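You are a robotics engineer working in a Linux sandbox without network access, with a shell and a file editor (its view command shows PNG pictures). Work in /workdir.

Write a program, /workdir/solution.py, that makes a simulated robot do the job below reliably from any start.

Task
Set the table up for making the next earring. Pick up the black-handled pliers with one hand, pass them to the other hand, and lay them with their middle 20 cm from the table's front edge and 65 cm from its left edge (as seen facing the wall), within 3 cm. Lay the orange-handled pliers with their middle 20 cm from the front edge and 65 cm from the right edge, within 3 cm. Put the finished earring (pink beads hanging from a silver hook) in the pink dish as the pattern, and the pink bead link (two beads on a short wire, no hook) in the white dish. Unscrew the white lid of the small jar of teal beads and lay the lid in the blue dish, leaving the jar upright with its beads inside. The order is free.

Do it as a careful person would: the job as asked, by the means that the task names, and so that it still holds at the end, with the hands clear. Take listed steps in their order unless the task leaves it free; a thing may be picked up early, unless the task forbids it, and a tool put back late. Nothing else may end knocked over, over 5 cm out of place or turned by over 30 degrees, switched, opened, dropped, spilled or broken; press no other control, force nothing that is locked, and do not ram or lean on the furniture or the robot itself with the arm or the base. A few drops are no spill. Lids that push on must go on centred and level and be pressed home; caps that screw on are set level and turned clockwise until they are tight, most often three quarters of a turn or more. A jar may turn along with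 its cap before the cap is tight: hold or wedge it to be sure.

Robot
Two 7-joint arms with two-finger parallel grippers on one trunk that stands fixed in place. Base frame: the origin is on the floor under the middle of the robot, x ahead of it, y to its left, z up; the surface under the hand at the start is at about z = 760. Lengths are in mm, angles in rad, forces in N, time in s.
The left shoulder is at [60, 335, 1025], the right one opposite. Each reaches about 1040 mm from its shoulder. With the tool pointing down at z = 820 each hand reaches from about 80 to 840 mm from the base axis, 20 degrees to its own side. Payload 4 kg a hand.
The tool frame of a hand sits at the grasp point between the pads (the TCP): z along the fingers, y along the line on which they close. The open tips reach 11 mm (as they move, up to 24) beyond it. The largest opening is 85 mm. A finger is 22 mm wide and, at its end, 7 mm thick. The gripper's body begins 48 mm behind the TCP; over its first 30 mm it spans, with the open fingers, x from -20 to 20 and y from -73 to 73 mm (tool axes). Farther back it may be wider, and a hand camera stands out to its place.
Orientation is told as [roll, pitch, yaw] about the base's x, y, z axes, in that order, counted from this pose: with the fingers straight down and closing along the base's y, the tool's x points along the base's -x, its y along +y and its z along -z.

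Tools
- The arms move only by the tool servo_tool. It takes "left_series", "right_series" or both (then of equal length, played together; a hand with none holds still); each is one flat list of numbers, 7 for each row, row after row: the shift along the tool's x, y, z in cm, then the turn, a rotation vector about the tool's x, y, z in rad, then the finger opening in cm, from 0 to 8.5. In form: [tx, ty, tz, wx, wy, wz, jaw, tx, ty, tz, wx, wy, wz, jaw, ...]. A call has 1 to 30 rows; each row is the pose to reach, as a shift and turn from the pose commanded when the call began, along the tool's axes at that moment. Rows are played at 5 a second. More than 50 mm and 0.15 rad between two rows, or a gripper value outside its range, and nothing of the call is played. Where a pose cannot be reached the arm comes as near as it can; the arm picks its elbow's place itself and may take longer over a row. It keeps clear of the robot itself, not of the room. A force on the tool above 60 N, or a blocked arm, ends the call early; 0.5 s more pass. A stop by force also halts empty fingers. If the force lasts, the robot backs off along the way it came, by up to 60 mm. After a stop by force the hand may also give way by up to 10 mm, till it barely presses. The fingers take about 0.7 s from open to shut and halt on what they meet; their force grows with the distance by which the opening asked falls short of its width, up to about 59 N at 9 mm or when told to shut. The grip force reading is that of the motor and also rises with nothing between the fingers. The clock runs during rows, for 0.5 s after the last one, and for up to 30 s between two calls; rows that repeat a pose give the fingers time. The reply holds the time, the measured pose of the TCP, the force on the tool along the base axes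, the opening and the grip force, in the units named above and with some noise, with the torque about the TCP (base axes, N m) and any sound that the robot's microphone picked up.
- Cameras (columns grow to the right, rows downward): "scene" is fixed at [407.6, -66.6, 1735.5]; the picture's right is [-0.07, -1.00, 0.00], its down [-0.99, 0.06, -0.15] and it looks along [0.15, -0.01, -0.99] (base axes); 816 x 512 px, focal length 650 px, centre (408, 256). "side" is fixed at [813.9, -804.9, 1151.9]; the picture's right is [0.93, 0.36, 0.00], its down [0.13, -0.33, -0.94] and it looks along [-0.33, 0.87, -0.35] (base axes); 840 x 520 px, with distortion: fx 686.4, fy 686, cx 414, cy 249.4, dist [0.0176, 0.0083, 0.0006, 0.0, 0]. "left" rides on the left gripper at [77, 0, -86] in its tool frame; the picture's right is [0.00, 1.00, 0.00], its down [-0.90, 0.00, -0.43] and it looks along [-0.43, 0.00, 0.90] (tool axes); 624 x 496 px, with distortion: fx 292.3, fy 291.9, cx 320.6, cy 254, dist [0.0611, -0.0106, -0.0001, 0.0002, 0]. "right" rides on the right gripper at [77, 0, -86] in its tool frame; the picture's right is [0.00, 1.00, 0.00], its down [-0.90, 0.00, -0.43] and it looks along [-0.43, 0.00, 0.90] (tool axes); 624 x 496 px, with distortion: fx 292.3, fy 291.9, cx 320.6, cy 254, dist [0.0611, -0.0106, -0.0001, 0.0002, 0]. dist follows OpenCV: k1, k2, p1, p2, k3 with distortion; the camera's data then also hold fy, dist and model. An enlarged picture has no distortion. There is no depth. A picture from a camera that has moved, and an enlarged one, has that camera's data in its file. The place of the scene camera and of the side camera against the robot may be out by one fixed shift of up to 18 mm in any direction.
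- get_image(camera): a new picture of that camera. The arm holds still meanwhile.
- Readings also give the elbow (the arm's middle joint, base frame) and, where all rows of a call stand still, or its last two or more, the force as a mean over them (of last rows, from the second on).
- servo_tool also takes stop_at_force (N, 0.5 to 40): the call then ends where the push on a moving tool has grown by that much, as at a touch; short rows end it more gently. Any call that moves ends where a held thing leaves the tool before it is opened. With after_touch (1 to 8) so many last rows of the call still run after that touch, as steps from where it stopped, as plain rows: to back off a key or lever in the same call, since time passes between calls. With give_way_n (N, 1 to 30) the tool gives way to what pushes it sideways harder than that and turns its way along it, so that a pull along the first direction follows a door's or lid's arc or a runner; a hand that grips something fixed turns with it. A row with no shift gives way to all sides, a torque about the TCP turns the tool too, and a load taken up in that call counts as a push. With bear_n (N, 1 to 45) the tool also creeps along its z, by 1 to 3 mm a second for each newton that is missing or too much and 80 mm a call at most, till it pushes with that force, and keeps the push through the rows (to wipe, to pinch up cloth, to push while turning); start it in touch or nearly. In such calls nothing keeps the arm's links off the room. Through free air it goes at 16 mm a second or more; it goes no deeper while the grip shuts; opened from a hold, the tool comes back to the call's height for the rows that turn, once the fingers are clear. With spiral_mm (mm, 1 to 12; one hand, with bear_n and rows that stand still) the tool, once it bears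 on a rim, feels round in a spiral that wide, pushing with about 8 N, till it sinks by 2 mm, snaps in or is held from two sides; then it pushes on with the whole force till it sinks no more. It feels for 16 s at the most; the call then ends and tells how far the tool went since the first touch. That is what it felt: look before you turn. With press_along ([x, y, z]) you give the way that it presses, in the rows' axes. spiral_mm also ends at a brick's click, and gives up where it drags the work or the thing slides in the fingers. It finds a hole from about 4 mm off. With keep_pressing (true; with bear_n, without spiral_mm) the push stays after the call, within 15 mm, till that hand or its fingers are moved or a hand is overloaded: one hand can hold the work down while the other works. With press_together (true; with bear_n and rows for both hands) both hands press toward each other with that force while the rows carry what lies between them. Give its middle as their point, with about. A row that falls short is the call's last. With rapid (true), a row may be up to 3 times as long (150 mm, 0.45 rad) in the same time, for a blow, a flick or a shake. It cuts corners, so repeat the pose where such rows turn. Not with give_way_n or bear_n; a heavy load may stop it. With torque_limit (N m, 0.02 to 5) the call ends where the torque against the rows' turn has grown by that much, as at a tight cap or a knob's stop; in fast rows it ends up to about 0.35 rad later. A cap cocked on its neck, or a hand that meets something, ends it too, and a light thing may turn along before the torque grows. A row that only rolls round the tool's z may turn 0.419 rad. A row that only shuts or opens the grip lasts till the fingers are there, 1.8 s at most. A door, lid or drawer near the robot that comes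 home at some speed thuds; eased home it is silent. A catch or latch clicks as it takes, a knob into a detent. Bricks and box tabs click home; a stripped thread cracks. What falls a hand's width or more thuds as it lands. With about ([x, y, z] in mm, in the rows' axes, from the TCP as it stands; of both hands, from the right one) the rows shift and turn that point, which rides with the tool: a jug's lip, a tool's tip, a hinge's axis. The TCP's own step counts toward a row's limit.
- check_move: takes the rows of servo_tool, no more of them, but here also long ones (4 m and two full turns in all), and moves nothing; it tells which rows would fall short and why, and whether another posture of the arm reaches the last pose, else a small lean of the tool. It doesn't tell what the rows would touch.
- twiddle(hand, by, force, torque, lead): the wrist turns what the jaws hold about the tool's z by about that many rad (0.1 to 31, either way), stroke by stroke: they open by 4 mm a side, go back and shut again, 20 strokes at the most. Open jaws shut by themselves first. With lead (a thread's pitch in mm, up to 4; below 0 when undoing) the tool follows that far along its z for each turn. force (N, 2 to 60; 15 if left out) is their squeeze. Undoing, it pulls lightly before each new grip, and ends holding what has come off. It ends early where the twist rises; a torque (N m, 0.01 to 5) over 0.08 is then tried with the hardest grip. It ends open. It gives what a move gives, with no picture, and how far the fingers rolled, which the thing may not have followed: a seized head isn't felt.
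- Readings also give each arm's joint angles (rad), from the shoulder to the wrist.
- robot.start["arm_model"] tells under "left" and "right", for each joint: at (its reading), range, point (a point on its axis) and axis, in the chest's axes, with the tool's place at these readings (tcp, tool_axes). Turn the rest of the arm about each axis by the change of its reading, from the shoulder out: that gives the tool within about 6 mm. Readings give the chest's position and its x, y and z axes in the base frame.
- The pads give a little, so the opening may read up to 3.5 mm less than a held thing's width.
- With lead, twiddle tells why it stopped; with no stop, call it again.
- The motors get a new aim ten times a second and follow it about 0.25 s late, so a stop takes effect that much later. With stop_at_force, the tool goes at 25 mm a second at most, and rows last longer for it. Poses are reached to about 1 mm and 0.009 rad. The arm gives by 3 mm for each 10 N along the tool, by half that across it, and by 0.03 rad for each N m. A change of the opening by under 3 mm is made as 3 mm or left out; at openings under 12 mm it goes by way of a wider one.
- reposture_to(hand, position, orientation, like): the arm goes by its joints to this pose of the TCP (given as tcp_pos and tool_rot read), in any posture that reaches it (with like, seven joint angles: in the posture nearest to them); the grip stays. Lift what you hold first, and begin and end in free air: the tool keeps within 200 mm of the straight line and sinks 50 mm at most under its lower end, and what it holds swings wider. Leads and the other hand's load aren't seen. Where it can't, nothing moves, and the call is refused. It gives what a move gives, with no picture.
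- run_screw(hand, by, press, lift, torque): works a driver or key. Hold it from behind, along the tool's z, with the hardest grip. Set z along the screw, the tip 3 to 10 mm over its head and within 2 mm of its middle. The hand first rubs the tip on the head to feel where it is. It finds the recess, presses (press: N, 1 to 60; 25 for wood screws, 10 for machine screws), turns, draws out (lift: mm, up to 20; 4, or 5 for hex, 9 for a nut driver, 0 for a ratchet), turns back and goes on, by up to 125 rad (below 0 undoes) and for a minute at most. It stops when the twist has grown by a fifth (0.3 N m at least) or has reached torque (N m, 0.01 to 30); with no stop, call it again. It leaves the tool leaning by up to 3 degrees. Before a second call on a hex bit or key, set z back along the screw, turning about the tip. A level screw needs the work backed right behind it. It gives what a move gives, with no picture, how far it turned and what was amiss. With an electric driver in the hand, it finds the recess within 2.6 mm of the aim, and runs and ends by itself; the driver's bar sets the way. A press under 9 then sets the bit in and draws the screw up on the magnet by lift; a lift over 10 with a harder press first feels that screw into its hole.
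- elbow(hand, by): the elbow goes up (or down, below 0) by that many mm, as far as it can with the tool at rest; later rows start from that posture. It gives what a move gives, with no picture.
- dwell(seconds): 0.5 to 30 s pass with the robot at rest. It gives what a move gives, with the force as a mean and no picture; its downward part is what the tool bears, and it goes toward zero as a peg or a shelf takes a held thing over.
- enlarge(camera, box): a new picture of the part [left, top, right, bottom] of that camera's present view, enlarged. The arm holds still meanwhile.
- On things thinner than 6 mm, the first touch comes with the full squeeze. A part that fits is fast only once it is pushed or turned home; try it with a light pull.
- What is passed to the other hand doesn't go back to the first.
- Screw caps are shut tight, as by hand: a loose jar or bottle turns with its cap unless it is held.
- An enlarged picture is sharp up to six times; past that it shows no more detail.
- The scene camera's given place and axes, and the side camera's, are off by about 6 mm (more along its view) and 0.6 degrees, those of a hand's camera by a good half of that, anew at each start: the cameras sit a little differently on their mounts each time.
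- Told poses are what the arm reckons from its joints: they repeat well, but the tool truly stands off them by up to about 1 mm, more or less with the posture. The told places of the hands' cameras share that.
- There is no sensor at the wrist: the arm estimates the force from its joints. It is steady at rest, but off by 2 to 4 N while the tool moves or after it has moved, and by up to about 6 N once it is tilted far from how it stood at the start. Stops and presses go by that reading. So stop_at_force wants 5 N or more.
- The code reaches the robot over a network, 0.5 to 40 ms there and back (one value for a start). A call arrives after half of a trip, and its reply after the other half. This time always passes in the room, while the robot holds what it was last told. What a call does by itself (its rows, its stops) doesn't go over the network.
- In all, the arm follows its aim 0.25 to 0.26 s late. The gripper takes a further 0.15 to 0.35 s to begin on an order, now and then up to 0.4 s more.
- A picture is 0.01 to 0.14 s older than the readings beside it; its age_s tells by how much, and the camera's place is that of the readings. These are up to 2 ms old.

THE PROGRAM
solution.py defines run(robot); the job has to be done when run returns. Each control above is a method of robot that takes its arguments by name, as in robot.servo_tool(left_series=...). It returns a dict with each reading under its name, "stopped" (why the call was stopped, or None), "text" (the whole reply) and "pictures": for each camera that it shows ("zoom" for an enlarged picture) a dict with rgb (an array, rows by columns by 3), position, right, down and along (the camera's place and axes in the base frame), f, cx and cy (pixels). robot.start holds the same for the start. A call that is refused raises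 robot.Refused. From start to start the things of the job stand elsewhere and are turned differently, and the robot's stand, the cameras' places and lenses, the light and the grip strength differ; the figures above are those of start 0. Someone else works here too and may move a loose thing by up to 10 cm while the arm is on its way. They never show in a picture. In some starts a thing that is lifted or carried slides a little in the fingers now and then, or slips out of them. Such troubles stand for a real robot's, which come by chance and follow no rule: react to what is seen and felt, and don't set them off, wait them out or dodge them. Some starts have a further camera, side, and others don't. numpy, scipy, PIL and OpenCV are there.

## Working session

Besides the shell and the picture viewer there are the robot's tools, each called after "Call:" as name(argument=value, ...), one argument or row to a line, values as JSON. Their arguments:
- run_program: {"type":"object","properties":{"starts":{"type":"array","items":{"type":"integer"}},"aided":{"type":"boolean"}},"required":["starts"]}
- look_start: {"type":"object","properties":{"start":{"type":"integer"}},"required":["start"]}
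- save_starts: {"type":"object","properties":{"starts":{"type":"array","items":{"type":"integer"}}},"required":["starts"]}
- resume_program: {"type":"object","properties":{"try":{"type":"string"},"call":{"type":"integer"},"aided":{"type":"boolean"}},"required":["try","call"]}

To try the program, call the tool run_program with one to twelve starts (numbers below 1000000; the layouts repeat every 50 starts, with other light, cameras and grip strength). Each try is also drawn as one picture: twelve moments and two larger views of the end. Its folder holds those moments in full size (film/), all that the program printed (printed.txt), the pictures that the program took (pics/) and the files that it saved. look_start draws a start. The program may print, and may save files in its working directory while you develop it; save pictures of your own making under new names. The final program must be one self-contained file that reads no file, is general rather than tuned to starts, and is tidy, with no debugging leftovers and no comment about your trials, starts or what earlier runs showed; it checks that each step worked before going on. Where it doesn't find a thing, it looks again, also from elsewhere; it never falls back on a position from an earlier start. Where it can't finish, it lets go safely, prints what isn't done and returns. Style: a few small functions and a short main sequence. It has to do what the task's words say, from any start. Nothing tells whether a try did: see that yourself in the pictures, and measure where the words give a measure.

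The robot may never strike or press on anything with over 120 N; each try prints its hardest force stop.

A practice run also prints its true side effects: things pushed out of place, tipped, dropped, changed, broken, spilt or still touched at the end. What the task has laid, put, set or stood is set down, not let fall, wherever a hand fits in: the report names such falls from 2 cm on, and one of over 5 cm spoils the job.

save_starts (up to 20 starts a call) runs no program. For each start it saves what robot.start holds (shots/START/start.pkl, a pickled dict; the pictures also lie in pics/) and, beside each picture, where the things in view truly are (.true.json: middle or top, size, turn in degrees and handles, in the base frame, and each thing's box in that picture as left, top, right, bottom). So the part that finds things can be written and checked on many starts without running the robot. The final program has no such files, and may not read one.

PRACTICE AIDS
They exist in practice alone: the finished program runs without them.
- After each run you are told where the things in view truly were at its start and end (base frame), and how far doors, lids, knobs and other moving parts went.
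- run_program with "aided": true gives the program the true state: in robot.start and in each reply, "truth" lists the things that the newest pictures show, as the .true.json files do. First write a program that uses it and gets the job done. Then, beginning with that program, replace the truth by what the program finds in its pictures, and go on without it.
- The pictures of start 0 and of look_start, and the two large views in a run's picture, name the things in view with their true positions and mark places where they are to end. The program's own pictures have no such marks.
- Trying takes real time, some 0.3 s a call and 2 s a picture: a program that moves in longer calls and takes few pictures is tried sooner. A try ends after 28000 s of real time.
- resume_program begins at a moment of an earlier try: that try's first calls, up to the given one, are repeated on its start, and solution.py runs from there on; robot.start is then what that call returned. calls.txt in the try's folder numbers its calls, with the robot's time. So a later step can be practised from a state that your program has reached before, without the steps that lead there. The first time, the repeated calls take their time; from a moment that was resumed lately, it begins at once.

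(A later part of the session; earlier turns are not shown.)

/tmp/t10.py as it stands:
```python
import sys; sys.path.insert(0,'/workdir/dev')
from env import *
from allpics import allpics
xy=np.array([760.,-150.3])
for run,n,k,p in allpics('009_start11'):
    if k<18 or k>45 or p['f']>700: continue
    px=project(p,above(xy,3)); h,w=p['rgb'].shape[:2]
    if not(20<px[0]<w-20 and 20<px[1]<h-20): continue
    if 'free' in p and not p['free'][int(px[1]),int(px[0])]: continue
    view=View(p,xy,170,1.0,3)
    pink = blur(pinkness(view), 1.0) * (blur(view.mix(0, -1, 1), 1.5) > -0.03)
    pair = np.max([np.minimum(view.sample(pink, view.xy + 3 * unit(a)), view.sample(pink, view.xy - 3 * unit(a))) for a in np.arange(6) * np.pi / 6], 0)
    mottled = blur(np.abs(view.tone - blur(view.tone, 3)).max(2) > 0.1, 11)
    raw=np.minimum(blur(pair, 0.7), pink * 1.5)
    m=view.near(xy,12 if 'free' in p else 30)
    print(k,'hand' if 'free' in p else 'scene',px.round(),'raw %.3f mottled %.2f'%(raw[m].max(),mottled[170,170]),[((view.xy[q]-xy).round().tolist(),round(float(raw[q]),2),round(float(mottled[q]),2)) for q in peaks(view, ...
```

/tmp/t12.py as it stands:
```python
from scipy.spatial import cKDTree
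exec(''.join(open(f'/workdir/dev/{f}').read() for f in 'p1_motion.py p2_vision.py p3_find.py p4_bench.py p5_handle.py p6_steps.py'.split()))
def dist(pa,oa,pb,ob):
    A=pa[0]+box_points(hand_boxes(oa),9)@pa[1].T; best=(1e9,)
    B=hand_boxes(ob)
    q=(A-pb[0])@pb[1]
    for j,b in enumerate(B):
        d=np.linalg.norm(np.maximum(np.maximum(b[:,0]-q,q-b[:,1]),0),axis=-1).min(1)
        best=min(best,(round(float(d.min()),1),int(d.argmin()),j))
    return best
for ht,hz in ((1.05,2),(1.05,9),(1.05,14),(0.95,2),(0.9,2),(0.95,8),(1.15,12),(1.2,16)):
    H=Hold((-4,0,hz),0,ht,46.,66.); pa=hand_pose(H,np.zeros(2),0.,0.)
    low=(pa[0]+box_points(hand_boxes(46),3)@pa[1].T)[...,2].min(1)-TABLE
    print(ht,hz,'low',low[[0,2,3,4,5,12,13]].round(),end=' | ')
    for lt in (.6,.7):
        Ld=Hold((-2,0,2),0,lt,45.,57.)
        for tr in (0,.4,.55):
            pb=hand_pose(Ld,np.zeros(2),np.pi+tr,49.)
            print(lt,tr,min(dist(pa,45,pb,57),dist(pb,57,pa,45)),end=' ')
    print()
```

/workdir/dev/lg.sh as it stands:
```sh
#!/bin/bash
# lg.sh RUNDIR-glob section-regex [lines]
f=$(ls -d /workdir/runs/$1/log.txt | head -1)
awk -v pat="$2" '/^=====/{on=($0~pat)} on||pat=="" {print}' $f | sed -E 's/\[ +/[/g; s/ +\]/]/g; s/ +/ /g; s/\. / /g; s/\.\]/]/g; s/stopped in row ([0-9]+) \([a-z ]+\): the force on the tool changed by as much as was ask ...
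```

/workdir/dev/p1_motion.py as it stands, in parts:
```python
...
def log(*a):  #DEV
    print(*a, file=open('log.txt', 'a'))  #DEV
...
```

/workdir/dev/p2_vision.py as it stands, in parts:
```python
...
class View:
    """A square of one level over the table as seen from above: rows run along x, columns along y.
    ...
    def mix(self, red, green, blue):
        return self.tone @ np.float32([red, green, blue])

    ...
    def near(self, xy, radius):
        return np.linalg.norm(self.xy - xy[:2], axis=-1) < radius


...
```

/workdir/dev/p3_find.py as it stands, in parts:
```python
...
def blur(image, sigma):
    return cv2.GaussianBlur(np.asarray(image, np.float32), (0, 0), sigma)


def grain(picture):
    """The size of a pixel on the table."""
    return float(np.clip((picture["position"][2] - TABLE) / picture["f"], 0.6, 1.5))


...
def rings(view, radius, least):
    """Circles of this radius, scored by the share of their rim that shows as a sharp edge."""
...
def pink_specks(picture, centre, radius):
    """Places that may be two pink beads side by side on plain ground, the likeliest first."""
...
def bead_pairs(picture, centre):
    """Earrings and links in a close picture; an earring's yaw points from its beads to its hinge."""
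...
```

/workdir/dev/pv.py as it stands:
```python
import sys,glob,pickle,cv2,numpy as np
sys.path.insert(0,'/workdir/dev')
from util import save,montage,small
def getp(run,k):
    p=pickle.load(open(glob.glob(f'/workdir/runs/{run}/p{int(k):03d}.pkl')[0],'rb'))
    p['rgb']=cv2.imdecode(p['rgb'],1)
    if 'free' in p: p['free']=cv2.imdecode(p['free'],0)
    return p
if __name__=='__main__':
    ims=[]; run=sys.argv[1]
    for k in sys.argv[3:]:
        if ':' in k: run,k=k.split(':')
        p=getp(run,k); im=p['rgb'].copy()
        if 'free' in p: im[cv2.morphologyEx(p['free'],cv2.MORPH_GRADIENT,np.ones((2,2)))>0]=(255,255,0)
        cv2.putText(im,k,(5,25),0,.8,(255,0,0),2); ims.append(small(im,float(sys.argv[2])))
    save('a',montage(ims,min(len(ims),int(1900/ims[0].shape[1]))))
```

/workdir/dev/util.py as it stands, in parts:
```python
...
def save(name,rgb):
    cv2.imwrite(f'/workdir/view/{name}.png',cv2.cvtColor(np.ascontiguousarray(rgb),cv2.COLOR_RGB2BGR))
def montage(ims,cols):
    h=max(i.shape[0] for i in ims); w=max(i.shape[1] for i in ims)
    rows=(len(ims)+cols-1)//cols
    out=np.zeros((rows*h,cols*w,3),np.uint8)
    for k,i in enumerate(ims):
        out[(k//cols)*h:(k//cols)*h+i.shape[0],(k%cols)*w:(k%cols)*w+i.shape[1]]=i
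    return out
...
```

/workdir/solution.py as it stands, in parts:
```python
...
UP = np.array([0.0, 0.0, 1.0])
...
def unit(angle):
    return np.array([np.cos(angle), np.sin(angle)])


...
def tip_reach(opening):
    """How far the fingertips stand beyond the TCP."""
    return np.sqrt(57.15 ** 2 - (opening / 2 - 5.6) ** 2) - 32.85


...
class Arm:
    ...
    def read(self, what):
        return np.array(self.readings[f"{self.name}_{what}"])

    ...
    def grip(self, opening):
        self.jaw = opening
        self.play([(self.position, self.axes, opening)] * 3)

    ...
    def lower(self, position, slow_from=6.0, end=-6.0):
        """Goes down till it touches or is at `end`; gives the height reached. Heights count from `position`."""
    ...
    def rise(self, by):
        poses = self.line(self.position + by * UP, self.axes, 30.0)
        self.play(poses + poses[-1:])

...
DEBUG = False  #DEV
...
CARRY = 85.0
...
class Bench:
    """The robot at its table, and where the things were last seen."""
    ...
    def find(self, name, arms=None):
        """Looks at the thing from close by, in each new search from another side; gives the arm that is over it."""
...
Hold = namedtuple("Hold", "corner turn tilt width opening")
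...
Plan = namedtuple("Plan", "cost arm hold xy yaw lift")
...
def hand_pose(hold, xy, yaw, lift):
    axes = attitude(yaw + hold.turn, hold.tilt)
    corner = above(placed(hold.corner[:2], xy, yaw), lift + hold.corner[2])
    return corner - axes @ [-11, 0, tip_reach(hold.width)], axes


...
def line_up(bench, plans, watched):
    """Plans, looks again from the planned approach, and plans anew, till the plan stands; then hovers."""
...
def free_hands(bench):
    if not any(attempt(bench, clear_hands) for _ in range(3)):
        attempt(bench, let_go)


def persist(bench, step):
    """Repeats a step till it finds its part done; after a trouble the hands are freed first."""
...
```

View /workdir/view/a.png

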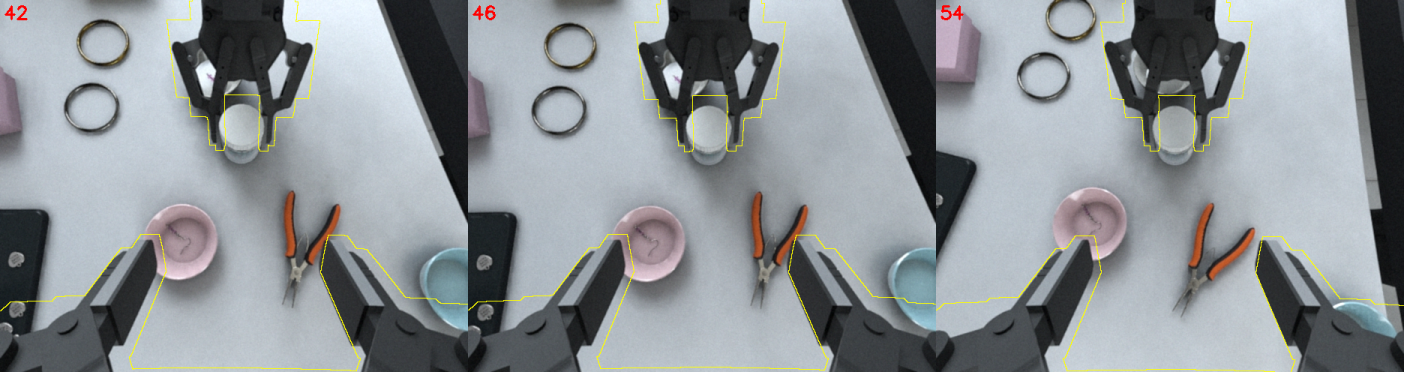

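```bash
cd /workdir/dev && cat > t18.py <<'E'
import glob,re,numpy as np,sys,cv2
sys.path.insert(0,'/workdir'); import solution as S
from pv import getp
np.set_printoptions(precision=2,suppress=True)
out=[]
for f in sorted(glob.glob('/workdir/runs/01[5-9]_*/log.txt')):
    run=f.split('/')[3]
    for l in open(f):
        if l.startswith('pic'): pic=int(l.split()[1])
        if l.startswith('plan') and '46.' in l and '66.' in l: xy=np.array([float(x) for x in re.findall(r'-?\d+\.?\d*',l)][8:10])
        if l.startswith('lid ['):
            p=getp(run,pic); p['free']=np.ones_like(p['free'])
            v=S.View(p,xy,45,S.grain(p),S.JAR_HEIGHT); light=S.blur(v.mix(.33,.33,.33),1/v.cell)
            for r in S.rings(v,S.LID_RADIUS,0.25)[:1]:
                top=light[v.near(r.xy,18)]; t=np.median(v.tone[v.near(r.xy,19)],0)
                out.append((run,pic,(r.xy-xy).round(1),round(float(r.score),2),np.array([t[0]-t[1],t[2]-t[0],top.std()-.2*top.mean()]),l.strip()=='lid []'))
for o in out:
    if o[-1] or abs(o[4][0])>.05 or abs(o[4][1])>.12 or o[4][2]>.05 or o[3]<.42: print(o)
print(len(out))
E
python t18.py
```

```text
('016_start22', 44, array([ 0.7, -4.1]), 0.5, array([-0.01,  0.  ,  0.06], dtype=float32), False)
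('017_start36', 42, array([ 0.8, -3.8]), 0.5, array([ 0.  , -0.03,  0.08], dtype=float32), True)
('017_start36', 46, array([ 0.9, -2.8]), 0.51, array([ 0.01, -0.03,  0.08], dtype=float32), True)
('017_start36', 50, array([ 0.9, -2.8]), 0.53, array([ 0.01, -0.03,  0.07], dtype=float32), True)
('017_start36', 54, array([ 1.7, -2.8]), 0.52, array([ 0.01, -0.03,  0.06], dtype=float32), False)
38
```

```bash
cd /workdir/dev && cat build.py && cat > exp2.py <<'E'


def run(robot):
    bench = Bench(robot)
    persist(bench, survey)
    rng = np.random.default_rng(1)
    variants = [(0, 5, .25), (0, 3, .25), (0, 3, 0), (.15, 4.5, .25), (.15, 3, .25), (.35, 2.5, .5), (0, 3, .5), (0, 5, 0)]
    name = "earring"
    for k in range(72):
        tilt, ahead, skew = variants[k % 8]
        sign = rng.choice([-1, 1])
        holds = [(0.3 * (s != sign), Hold((*([-3, 0] - (22 - ahead if end == 0 else ahead) * unit(end + s * skew)), 0), end + s * skew, tilt, 5.7, 14 + 10 * skew))
                 for s in (1, -1) for end in ((0, np.pi) if tilt == 0 else (np.pi,))]
        try:
            if k == 0 or name not in bench.places:
                bench.find(name)
            def plans():
                seen = bench.places[name]
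                return [Plan(cost, arm, hold, seen.xy, seen.yaw, 0.0) for cost, hold in holds for arm in bench.arms]
            plan = line_up(bench, plans, name)
            arm, hold = plan.arm, plan.hold
            growth = tip_reach(hold.width) - tip_reach(hold.opening)
            height = arm.lower(hand_pose(*plan[2:])[0] - growth * UP)
            arm.rise(growth + 0.3)
            arm.grip(2.5)
            log('EXP', k % 8, plan.cost, plan.xy[0], plan.xy[1], plan.yaw, hold.turn, height, arm.read("opening"), arm.read("grip_force"))
            arm.grip(14)
            arm.rise(CARRY)
        except (Trouble, robot.Refused) as t:
            log('TROUBLE', t)
            free_hands(bench)
            bench.fruitless.clear()
E
python build.py >/dev/null && cat exp2.py >> ../solution.py
```

```text
import sys,os
only=[a for a in sys.argv[1:] if a!='final']
s=''.join(open(f'/workdir/dev/{f}').read() for f in sorted(os.listdir('/workdir/dev')) if f[0]=='p' and f[1].isdigit() and f.endswith('.py'))
if 'final' in sys.argv:
    s=''.join(l for l in s.splitlines(True) if '#DEV' not in l)
    while '\n\n\n\n' in s: s=s.replace('\n\n\n\n','\n\n\n')
else: s=s.replace('ONLY = []','ONLY = %r'%only)
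open('/workdir/solution.py','w').write(s); compile(s,'s','exec'); print(len(s.splitlines()),'lines')
```

Call:
run_program(
  starts=[39,10,5],
)

```text
start 39: the program ran to its end; ended at 3585 s after 4547 calls; force stops 0; side effects: earring is still touched; picture: runs/018_start39/film.png
truly, at the start (base frame, mm): flat-nose pliers middle [789.0, 36.0, 765.0], turned -90.0 degrees; work table top [700.0, 100.0, 760.0], turned -90.0 degrees; round-nose pliers middle [712.0, -9.0, 766.0], turned -90.0 degrees; bead earring middle [575.0, 206.0, 761.0], turned -131.0 degrees; sorting dish middle [579.0, -273.0, 772.0], turned -78.0 degrees; bead link middle [744.0, 196.0, 763.0], turned 114.0 degrees; sorting dish middle [650.0, -150.0, 772.0], turned -90.0 degrees; teal bead jar middle [530.0, -140.0, 789.0], turned -90.0 degrees; sorting dish middle [411.0, 56.0, 772.0], turned -159.0 degrees; bead drop middle [577.0, 220.0, 763.0], turned to -101.7 degrees (shut -125.0, open 125.0); jar lid middle [530.0, -140.0, 815.0], turned -90.0 degrees; head pin middle [635.0, 316.0, 761.0], turned 178.0 degrees; head pin middle [639.0, 313.0, 761.0], turned -178.0 degrees; head pin middle [643.0, 314.0, 761.0], turned -174.0 degrees; round-nose pliers handle middle [686.0, -13.0, 766.0], turned to -0.0 degrees (shut 0.0, open 15.0); steel bangle middle [700.0, -235.0, 762.0], turned -90.0 degrees
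truly, at the end (base frame, mm): flat-nose pliers middle [789.0, 36.0, 765.0], turned -90.0 degrees; work table top [700.0, 100.0, 760.0], turned -90.0 degrees; round-nose pliers middle [712.0, -9.0, 766.0], turned -90.0 degrees; bead earring middle [482.0, 556.0, 1035.0], turned 144.0 degrees; sorting dish middle [579.0, -273.0, 772.0], turned -78.0 degrees; sorting dish middle [650.0, -150.0, 772.0], turned -90.0 degrees; teal bead jar middle [530.0, -140.0, 789.0], turned -90.0 degrees; sorting dish middle [411.0, 56.0, 772.0], turned -159.0 degrees; bead drop middle [490.0, 562.0, 1030.0], turned to 125.0 degrees (shut -125.0, open 125.0); kitchen scale tare button middle [574.0, 665.0, 779.0], slid to -0.0 (shut 0.0, open 2.0); sponge middle [630.0, -430.0, 776.0]; water jug middle [680.0, -575.0, 832.0], turned -70.0 degrees; kitchen scale middle [660.0, 720.0, 769.0], turned -90.0 degrees; brass bangle middle [670.0, -320.0, 762.0], turned -90.0 degrees; jar lid middle [530.0, -140.0, 815.0], turned -90.0 degrees; head pin middle [618.0, 314.0, 761.0], turned 160.0 degrees
truly, parts that move: bead drop turns from -125 (shut) to 125 (open) degrees: -101.7 at the start, -122.3 to 125 on the way, 125 at the end; round-nose pliers handle turns from 0 (shut) to 15 (open) degrees: -0 at the start, -0 to -0 on the way, -0 at the end; kitchen scale tare button slides from 0 (shut) to 2 (open) mm: -0 at the start, -0 to -0 on the way, -0 at the end; cleaner start key slides from 0 (shut) to 2 (open) mm: -0 at the start, -0 to -0 on the way, -0 at the end; cleaner time key slides from 0 (shut) to 2 (open) mm: -0 at the start, -0 to -0 on the way, -0 at the end; flat-nose pliers handle turns from 0 (shut) to 24 (open) degrees: -0 at the start, -0 to -0 on the way, -0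 at the end; hook eye turns from 0 (shut) to 70 (open) degrees: -0 at the start, -0 to -0 on the way, -0 at the end; pin end turns from 0 (shut) to 85 (open) degrees: 0 at the start, 0 to 0 on the way, 0 at the end

start 10: the program ran to its end; ended at 1460 s after 1496 calls; force stops 0; side effects: none; picture: runs/018_start10/film.png
truly, at the start (base frame, mm): flat-nose pliers middle [789.0, 86.0, 765.0], turned -90.0 degrees; work table top [700.0, 150.0, 760.0], turned -90.0 degrees; round-nose pliers middle [711.0, 33.0, 766.0], turned -90.0 degrees; bead earring middle [568.0, 340.0, 761.0], turned 33.0 degrees; sorting dish middle [631.0, -33.0, 772.0], turned -1.0 degrees; bead link middle [744.0, 246.0, 763.0], turned 114.0 degrees; sorting dish middle [558.0, -218.0, 772.0], turned -125.0 degrees; teal bead jar middle [530.0, -90.0, 789.0], turned -90.0 degrees; sorting dish middle [475.0, 31.0, 772.0], turned -75.0 degrees; jar lid middle [530.0, -90.0, 815.0], turned -90.0 degrees; bead drop middle [562.0, 327.0, 763.0], turned to -101.7 degrees (shut -125.0, open 125.0); ear hook middle [643.0, 305.0, 761.0], turned -35.0 degrees; head pin middle [618.0, 364.0, 761.0], turned 160.0 degrees; head pin middle [622.0, 364.0, 761.0], turned 164.0 degrees; head pin middle [626.0, 363.0, 761.0], turned 169.0 degrees; head pin middle [631.0, 363.0, 761.0], turned 174.0 degrees
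truly, at the end (base frame, mm): flat-nose pliers middle [789.0, 86.0, 765.0], turned -90.0 degrees; work table top [700.0, 150.0, 760.0], turned -90.0 degrees; round-nose pliers middle [711.0, 33.0, 766.0], turned -90.0 degrees; bead earring middle [396.0, 130.0, 761.0], turned -100.0 degrees; sorting dish middle [631.0, -33.0, 772.0], turned -1.0 degrees; bead link middle [744.0, 246.0, 763.0], turned 114.0 degrees; sorting dish middle [558.0, -218.0, 772.0], turned -125.0 degrees; teal bead jar middle [530.0, -90.0, 789.0], turned -90.0 degrees; sorting dish middle [475.0, 31.0, 772.0], turned -75.0 degrees; bead drop middle [398.0, 128.0, 763.0], turned to 122.5 degrees (shut -125.0, open 125.0); jar lid middle [530.0, -90.0, 815.0], turned -90.0 degrees; ear hook middle [655.0, 226.0, 761.0], turned -29.0 degrees; ear hook middle [670.0, 195.0, 761.0], turned -92.0 degrees; ear hook middle [671.0, 200.0, 761.0], turned -5.0 degrees; round-nose pliers handle middle [685.0, 29.0, 766.0], turned to -0.0 degrees (shut 0.0, open 15.0); ear hook middle [643.0, 305.0, 761.0], turned -35.0 degrees
truly, parts that move: bead drop turns from -125 (shut) to 125 (open) degrees: -101.7 at the start, -101.7 to 125 on the way, 122.5 at the end; kitchen scale tare button slides from 0 (shut) to 2 (open) mm: -0 at the start, -0 to -0 on the way, -0 at the end; pin end turns from 0 (shut) to 85 (open) degrees: -0 at the start, -0 to -0 on the way, -0 at the end; pin end turns from 0 (shut) to 85 (open) degrees: -0 at the start, -0 to -0 on the way, -0 at the end; pin end turns from 0 (shut) to 85 (open) degrees: -0 at the start, -0 to -0 on the way, -0 at the end; pin end turns from 0 (shut) to 85 (open) degrees: -0 at the start, -0 to -0 on the way, -0 at the end; pin end turns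 from 0 (shut) to 85 (open) degrees: -0 at the start, -0 to -0 on the way, -0 at the end; pin end turns from 0 (shut) to 85 (open) degrees: -0 at the start, -0 to -0 on the way, -0 at the end

start 5: the program ran to its end; ended at 5037 s after 5912 calls; force stops 0; side effects: round pliers was dragged, not carried; picture: runs/018_start5/film.png
truly, at the start (base frame, mm): flat-nose pliers middle [739.0, 36.0, 765.0], turned -90.0 degrees; work table top [650.0, 100.0, 760.0], turned -90.0 degrees; round-nose pliers middle [535.0, 14.0, 766.0], turned -90.0 degrees; bead earring middle [490.0, 92.0, 761.0], turned 169.0 degrees; sorting dish middle [710.0, -160.0, 772.0], turned -90.0 degrees; bead link middle [694.0, 196.0, 763.0], turned 114.0 degrees; sorting dish middle [389.0, -142.0, 772.0], turned 117.0 degrees; teal bead jar middle [480.0, -140.0, 789.0], turned -90.0 degrees; sorting dish middle [370.0, 34.0, 772.0], turned 43.0 degrees; jar lid middle [480.0, -140.0, 815.0], turned -90.0 degrees; brass bangle middle [620.0, -320.0, 762.0], turned -90.0 degrees; steel bangle middle [650.0, -235.0, 762.0], turned -90.0 degrees; ear hook middle [593.0, 255.0, 761.0], turned -35.0 degrees; head pin middle [568.0, 314.0, 761.0], turned 160.0 degrees; head pin middle [572.0, 314.0, 761.0], turned 164.0 degrees; head pin middle [576.0, 313.0, 761.0], turned 169.0 degrees
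truly, at the end (base frame, mm): flat-nose pliers middle [739.0, 36.0, 765.0], turned -90.0 degrees; work table top [650.0, 100.0, 760.0], turned -90.0 degrees; round-nose pliers middle [486.0, -15.0, 766.0], turned -139.0 degrees; bead earring middle [436.0, 21.0, 762.0], turned -31.0 degrees; sorting dish middle [710.0, -160.0, 772.0], turned -90.0 degrees; bead link middle [694.0, 196.0, 763.0], turned 114.0 degrees; sorting dish middle [389.0, -142.0, 772.0], turned 117.0 degrees; teal bead jar middle [480.0, -140.0, 789.0], turned -90.0 degrees; sorting dish middle [370.0, 34.0, 772.0], turned 43.0 degrees; kitchen scale tare button middle [524.0, 665.0, 779.0], slid to -0.0 (shut 0.0, open 2.0); water jug middle [630.0, -575.0, 832.0], turned -70.0 degrees; sponge middle [580.0, -430.0, 776.0]; kitchen scale middle [610.0, 720.0, 769.0], turned -90.0 degrees; brass bangle middle [620.0, -320.0, 762.0], turned -90.0 degrees; jar lid middle [480.0, -140.0, 815.0], turned -90.0 degrees; head pin middle [568.0, 314.0, 761.0], turned 160.0 degrees
truly, parts that move: kitchen scale tare button slides from 0 (shut) to 2 (open) mm: -0 at the start, -0 to -0 on the way, -0 at the end; round-nose pliers handle turns from 0 (shut) to 15 (open) degrees: -0 at the start, -0 to -0 on the way, -0 at the end; bead drop turns from -125 (shut) to 125 (open) degrees: -101.7 at the start, -116.5 to 100.6 on the way, 100.6 at the end; pin end turns from 0 (shut) to 85 (open) degrees: 0 at the start, 0 to 0 on the way, 0 at the end; pin end turns from 0 (shut) to 85 (open) degrees: 0 at the start, 0 to 0 on the way, 0 at the end; pin end turns from 0 (shut) to 85 (open) degrees: 0 at the start, 0 to 0 on the way, 0 at the end; pin end turns from 0 (shut) to 85 (open) degrees: 0 at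 the start, 0 to 0 on the way, 0 at the end; pin end turns from 0 (shut) to 85 (open) degrees: 0 at the start, 0 to 0 on the way, 0 at the end
```

```bash
cd /workdir/dev && python build.py && cat > t19.py <<'E'
import glob,re,numpy as np,sys,collections
sys.path.insert(0,'/workdir'); import solution as S
c=collections.defaultdict(list)
for f in sorted(glob.glob('/workdir/runs/%s/log.txt'%sys.argv[1])):
    L=open(f).read().splitlines(); n=0
    for i,l in enumerate(L):
        if l.startswith('EXP'):
            n+=1
            v=[float(x) for x in l.split()[1:]]
            nxt=next((m for m in L[i+1:] if m.startswith('spot earring [(')),None)
            if nxt is None: print(f,n,'lost',np.round(v,2)); continue
            w=[float(x) for x in re.findall(r'-?\d+\.?\d*',nxt)]
            d=np.array(w[:2])-v[2:4]; a=S.unit(v[4])
            ok=5<v[7]<8.5 and v[8]>8
            c[int(v[0])].append((ok,d@a,np.linalg.norm(d)))
            if not ok or np.linalg.norm(d)>6: print(f.split('/')[3],n,'var',int(v[0]),'cost %.1f'%v[1],np.round(v[2:4]),'turn %.2f h %.1f'%(v[5],v[6]),v[7:],'moved',np.round([d@a,d@S.unit(v[4]+np.pi/2)],1))
    print(f,n)
for k in sorted(c):
    a=np.array(c[k],float); print(k,len(a),'miss',int((a[:,0]==0).sum()),'median along %.1f'%np.median(a[:,1]),'far',int((a[:,2]>10).sum()))
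E
python t19.py "018_*"
```

```text
1361 lines
018_start10 30 var 5 cost 0.2 [577. 373.] turn 2.64 h 0.3 [3.1, 0.0] moved [  5.1 -13.1]
018_start10 40 var 7 cost 2.2 [563. 404.] turn 3.14 h 0.7 [2.4, 49.1] moved [ 15.2 294.7]
018_start10 41 var 3 cost 0.5 [464. 126.] turn 2.89 h 0.3 [5.5, 52.4] moved [ 2.  -5.8]
018_start10 67 var 6 cost 0.7 [464. 354.] turn 0.50 h 0.2 [1.9, 0.0] moved [223.1 -72.5]
/workdir/runs/018_start10/log.txt 68 lost [  7.     2.29 397.89 128.2    0.73   0.     0.62   6.    53.5 ]
/workdir/runs/018_start10/log.txt 68
018_start39 14 var 5 cost 2.5 [588. 221.] turn 2.64 h 2.7 [4.0, 51.3] moved [3.9 1.8]
018_start39 39 var 6 cost 2.3 [594. 211.] turn 0.50 h 0.7 [2.8, 0.1] moved [-244.5 -631.2]
/workdir/runs/018_start39/log.txt 39
018_start5 6 var 5 cost 0.6 [504. 102.] turn 3.64 h -0.1 [3.2, 54.8] moved [5.9 5.4]
/workdir/runs/018_start5/log.txt 22
0 16 miss 0 median along 0.6 far 0
1 16 miss 0 median along 0.4 far 0
2 16 miss 0 median along 0.3 far 0
3 17 miss 0 median along 0.3 far 0
4 17 miss 0 median along 0.1 far 0
5 17 miss 3 median along 1.9 far 1
6 15 miss 2 median along -0.2 far 2
7 14 miss 1 median along 0.7 far 1
```

```bash
cd /workdir/dev && n=$(grep -n "^EXP" /workdir/runs/018_start5/log.txt | tail -1 | cut -d: -f1); W=170 ./lg.sh 018_start5 "" | sed -n "$((n-16)),$((n+22))p" | sed -E 's/ T \[[^]]*\]//'; grep TROUBLE /workdir/runs/018_start5/log.txt | cut -c1-90 | sort | uniq -c; grep TROUBLE /workdir/runs/018_start39/log.txt | cut -c1-90 | sort | uniq -c; grep -c . /workdir/runs/018_start5/log.txt
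```

```text
 335.9 right [488.7 100.8 785.6] [0.1 0 0] [108 8 0] F [-1.1 0 0.2] jaw 5.8 58.4 [0.82 1.06 0.63] 
EXP 4 0.7466919472765372 489.9220473443672 93.823425116734 -1.5083816138931372 3.391592653589793 -0.010227771771496919 5.8 58.4
 337.4 right [488.7 100.8 785.6] [0 0 0] [108 8 0] F [-1 0.1 0] jaw 14.1 0.1 [0.82 1.06 0.63] 
 338.7 right [488.8 99.9 871.1] [0.1 -0.9 0.5] [108 8 0] F [-1.7 0.9 -0.9] jaw 14.1 0.1 [0.73 1.21 0.68] 
plan 0.83 right [-0.8 1.2 0] [3.64 0.35 5.7 19] [489.9 93.8] -86
 340.1 right [535.1 25.8 869.6] [0.7 -0.1 -0.4] [122 20 0] F [-2.1 0 -0.2] jaw 84.8 0.1 [0.69 1.26 1.17] 
pic 59
glance right [490 94] [('blue dish', [369.9, 35.8], 0.62)]
pic 60
spot earring [([489.6, 93.8], -85, 0.88)]
plan 0.79 right [-0.8 1.2 0] [3.64 0.35 5.7 19] [489.6 93.8] -85
 341.9 right [489.8 97.4 871.6] [0.2 1 0.1] [123 20 0] F [-0.8 -1.3 0] jaw 18.9 0.0 [0.67 1.22 1.06] 
 343.0 right [489.6 95.7 826.6] [-0 -0.7 0.1] [123 20 0] F [-1.2 -0.6 0.9] jaw 18.9 0.1 [0.72 1.14 1.05] 
 346.8 right [490 97.3 786.4] [0.4 0.9 5.6] [123 20 0] F [-2.3 -0.4 2.2] jaw 18.9 0.1 [0.75 1.07 1.05] TOUCH 17 
 347.7 right [490.1 97.4 786.4] [0.1 0.1 -0.4] [123 20 0] F [-1.9 -0.3 2.2] jaw 18.9 0.0 [0.75 1.07 1.06] 
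 349.5 right [490.2 97.4 786.5] [0.1 0 0.1] [123 20 0] F [-1.8 -0.5 1.7] jaw 6.4 58.9 [0.75 1.07 1.06] 
EXP 5 0.7896790772549807 489.60215026031676 93.77402545978741 -1.487906384668551 3.641592653589793 -0.0694202964368742 6.4 58.9
 350.8 right [490.2 97.4 786.5] [0 0 0] [123 20 0] F [-1.8 -0.5 1.8] jaw 14.1 0.1 [0.75 1.07 1.06] 
 352.1 right [489.3 97 872.5] [-0.9 -0.4 1] [123 20 0] F [-1.2 0.1 -1.3] jaw 14.1 0.1 [0.66 1.21 1.07] 
plan 0.58 right [-0.4 -1.4 0] [2.64 0 5.7 19] [489.6 93.8] -85
 354.7 right [470.5 55.5 869.6] [-0.5 0.2 -0.4] [66 -0 0] F [-1.8 -0.8 -1] jaw 85.1 0.0 [0.6 1.18 -0.01] 
pic 61
glance right [490 94] [('blue dish', [371.5, 36.5], 0.46)]
pic 62
spot earring [([490.2, 93.7], -85, 0.98)]
plan 0.95 right [-0.4 -1.4 0] [2.64 0 5.7 19] [490.2 93.7] -85
 357.0 right [494.1 104.1 868.9] [1 0.1 -0.3] [66 0 -0] F [-1.3 -1.4 -0.9] jaw 19.5 0.0 [0.63 1.29 0.01] 
 358.0 right [492.5 103.9 824.1] [-0.6 -0.1 -0.1] [66 0 -0] F [-0.5 -1.5 1] jaw 19.5 0.1 [0.65 1.19 -0.01] 
 362.0 right [492.8 103.5 784.4] [-0.3 -0.5 5.9] [66 0 -0] F [-0.7 -0.8 1.6] jaw 19.5 0.2 [0.67 1.12 -0.03] TOUCH 17 
 362.9 right [493 103.7 784.4] [0.2 0.2 -0.4] [66 0 -0] F [-0.6 -0.6 1] jaw 19.5 0.1 [0.67 1.12 -0.03] 
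 365.1 right [492.9 103.3 784.4] [-0.1 -0.4 0] [66 0 -0] F [-1.3 -0.4 0.8] jaw 1.9 0.1 [0.67 1.12 -0.03] stopped in row 3 (right hand): the held thin
TROUBLE stopped in row 3 (right hand): the held thing left the tool; the commanded pose is now the measured one
 366.4 right [493.2 103.4 870.3] [0.3 0.1 0.3] [66 0 -0] F [-0.3 -0.3 -1] jaw 1.9 0.0 [0.6 1.28 0.02] 
 370.9 right [430.1 -469.7 1040.7] [0.1 0.3 0.7] [-69 25 -0] F [-0.6 0.1 -1.6] jaw 85.1 0.1 [0.49 1.04 -1.38] 
plan 0.91 right [2 -0 0] [3.14 0 5.7 14] [490.2 93.7] -85
 375.9 right [490.6 27.6 877.5] [-0.8 0.7 0.1] [88 1 -0] F [-1.4 -0.8 -0.1] jaw 85.1 0.0 [0.57 1.15 0.45] 
 376.8 right [494.2 49.1 870.1] [-0 -0.4 0.1] [95 0 0] F [-2.4 -1.3 -0.8] jaw 85.1 0.1 [0.59 1.21 0.56] 
pic 63
glance right [490 94] [('blue dish', [370.6, 35.9], 0.63)]
      1 TROUBLE stopped in row 3 (right hand): the held thing left the tool; the commanded pose is
     49 TROUBLE the earring was not found
     33 TROUBLE the earring was not found
7189
```

View /workdir/runs/018_start5/film.png

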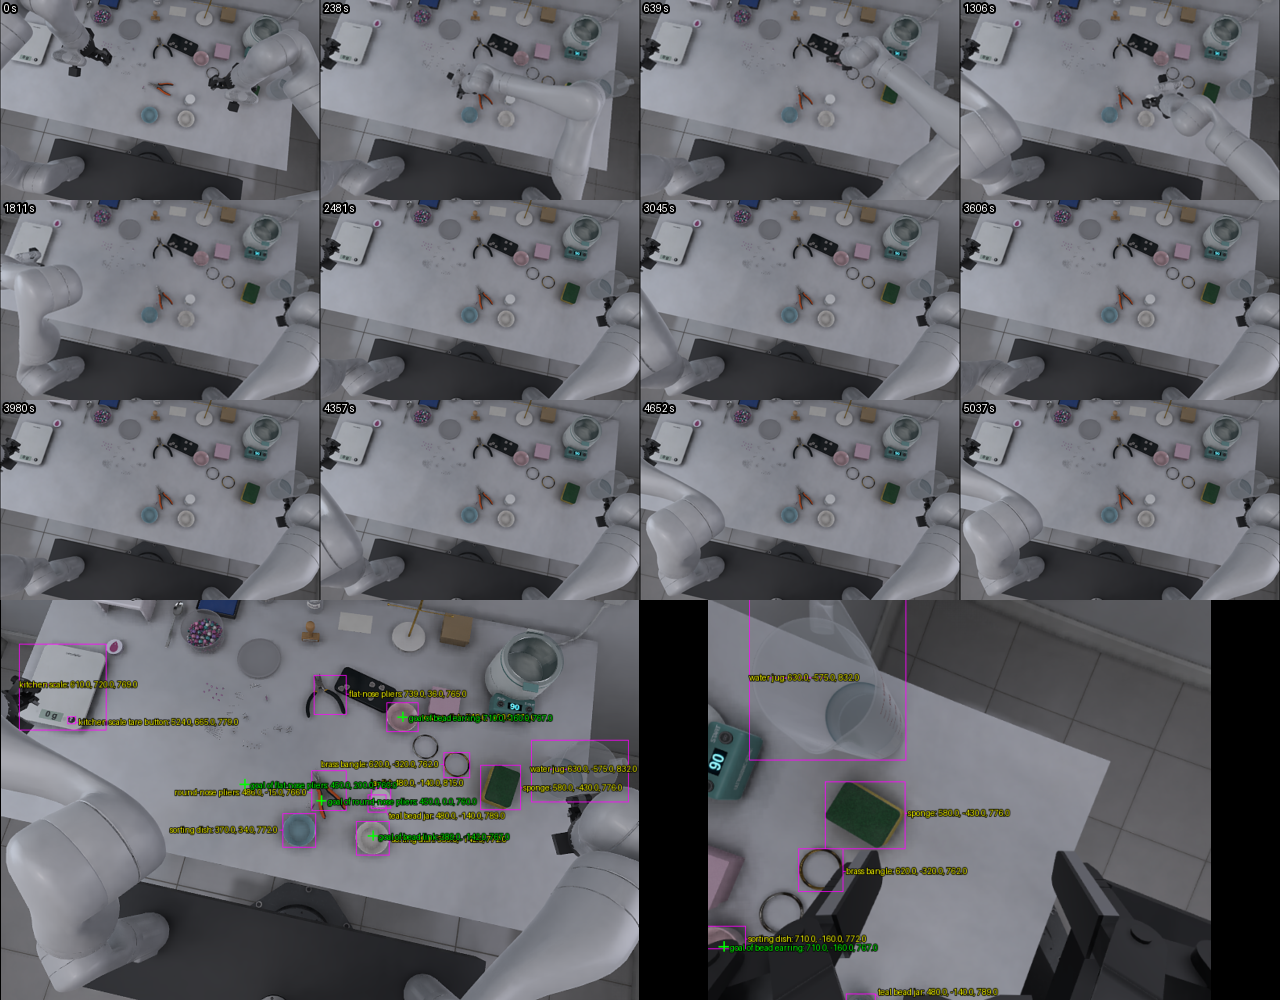

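```bash
cd /workdir/dev && cat > t20.py <<'E'
import glob,re,numpy as np,sys,cv2
sys.path.insert(0,'/workdir'); import solution as S
from pv import getp
from util import save,montage
run=sys.argv[1]; xy=np.array([float(sys.argv[2]),float(sys.argv[3])]); ims=[]
for k in range(int(sys.argv[4]),int(sys.argv[5])):
    p=getp(run,k)
    if p['position'][2]>1200: continue
    v=S.View(p,xy,50,0.3,3)
    if v.valid.mean()<.7: continue
    im=np.clip(np.exp(v.tone)*170,0,255).astype(np.uint8).copy()
    sp=[(s.xy.round().tolist(),round(float(s.score),2)) for s in S.pink_specks(p,xy,60)]
    print(k,p['f'].__round__(),sp)
    cv2.putText(im,str(k),(3,15),0,.5,(255,255,0),1); ims.append(im)
save('a',montage(ims[:5],5))
E
python t20.py 018_start5 436 21 63 100 | head
```

```text
63 292 [([436.0, 15.0], 0.15)]
64 1412 [([436.0, 15.0], 0.18)]
65 292 [([437.0, 14.0], 0.12)]
67 292 [([437.0, 15.0], 0.13), ([385.0, 81.0], 0.03)]
73 292 [([438.0, 15.0], 0.12), ([376.0, 81.0], 0.04)]
87 292 [([439.0, 14.0], 0.13), ([376.0, 81.0], 0.04)]
```

View /workdir/view/a.png

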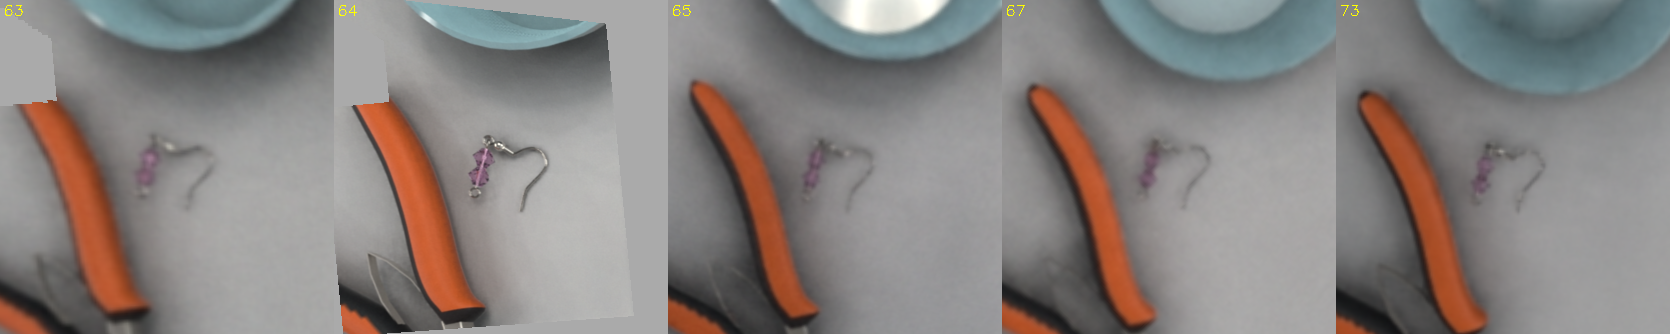

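```bash
cd /workdir/dev && python - <<'E'
import sys; sys.path.insert(0,'/workdir'); import solution as S, numpy as np
from pv import getp
S.DEBUG=True
print(S.bead_pairs(getp('018_start5',64),np.array([436.,15])))
E
head -30 t12.py; ls -la /workdir/runs | tail -5; du -sh /workdir/runs; nproc
```

```text
     blob [417.69 -11.13] 4.12 0.3117166996987412 1.0975614741395625
     blob [424.19 -18.07] 31.48 0.5741066011513991 5.032529270872724
     blob [436.02  15.02] 53.72 1.4446909202356388 3.192142571623069
     loops 1.0
     blob [469.01  -2.92] 6.28 0.3454979593665232 2.114015531635149
[('earring', Seen(xy=array([436.02,  15.02]), yaw=np.float64(2.892717513489612), score=np.float32(0.9313053)))]
exec(open('t10.py').read().split('def stats')[0])
src=open('p3_find.py').read().replace("if DEBUG: print('     loops', loops)","OUT.append((round(float(loops),2),round(float(motley[view.near(xy, 24) & ~view.near(xy, 8)].mean()),2)))").replace("if DEBUG: print('     blob', cells.mean(0), len(cells) * .04, width, length)","OUT.append((round(float(width),2),round(float(length),2)))")
exec(src)
rng=np.random.default_rng(0)
for run,k,xy in (('016_start20',51,(555.7,-223.7)),('016_start27',18,(525.8,-243.2)),('016_start30',49,(709.9,-161.6))):
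    p=getp(run,k); print(run)
    for t in range(5):
        OUT=[]; r=bead_pairs(p,np.array(xy)+rng.uniform(-.1,.1,2)*(t>0)); print(OUT,len(r))
drwxr-xr-x  4 agent agent  4096 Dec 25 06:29 017_start5
drwxr-xr-x  4 agent agent  4096 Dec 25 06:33 017_start57
drwxr-xr-x  4 agent agent 12288 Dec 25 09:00 018_start10
drwxr-xr-x  4 agent agent 65536 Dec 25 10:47 018_start39
drwxr-xr-x  4 agent agent 69632 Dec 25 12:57 018_start5
7.4G	/workdir/runs
2
```

```bash
cd /workdir/dev && W=150 ./lg.sh 018_start5 "" | grep -E "^(pic|spot|plan|TROUBLE|glance)" | grep -A14 "^pic 63$"; python - <<'E'
import sys; sys.path.insert(0,'/workdir'); import solution as S, numpy as np
from pv import getp
src=open('/workdir/solution.py').read().replace("if DEBUG: print('     loops', loops)","print('loops',loops,'motley',motley[view.near(xy, 24) & ~view.near(xy, 8)].mean())")
G={}; exec(src,G)
for d in ((0,0),(.3,.2),(-.4,.3),(1,0)):
    print(len(G['bead_pairs'](getp('018_start5',64),np.array([436.,15])+d)))
p=getp('018_start5',63); print([(s.xy,s.score) for s in S.pink_specks(p,np.array([490.2,93.7]),190)])
E
```

```text
pic 63
glance right [490 94] [('blue dish', [370.6, 35.9], 0.63)]
pic 64
spot earring [([436.0, 15.0], 166, 0.93)]
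plan 5.03 right [2 -0 0] [3.14 0 5.7 14] [436 15] 166
pic 65
glance right [436 15] [('blue dish', [371.1, 34.4], 0.65)]
pic 66
spot earring []
pic 67
glance right [436 15] [('blue dish', [370.0, 35.1], 0.66)]
pic 68
spot earring []
pic 69
pic 70
loops 1.0 motley 0.22976670148734019
1
loops 1.0 motley 0.22947436471231786
1
loops 1.0 motley 0.22994107262736518
1
loops 1.0 motley 0.2298261756148509
1
[(array([436.2,  15.7]), np.float32(0.1408964))]
```

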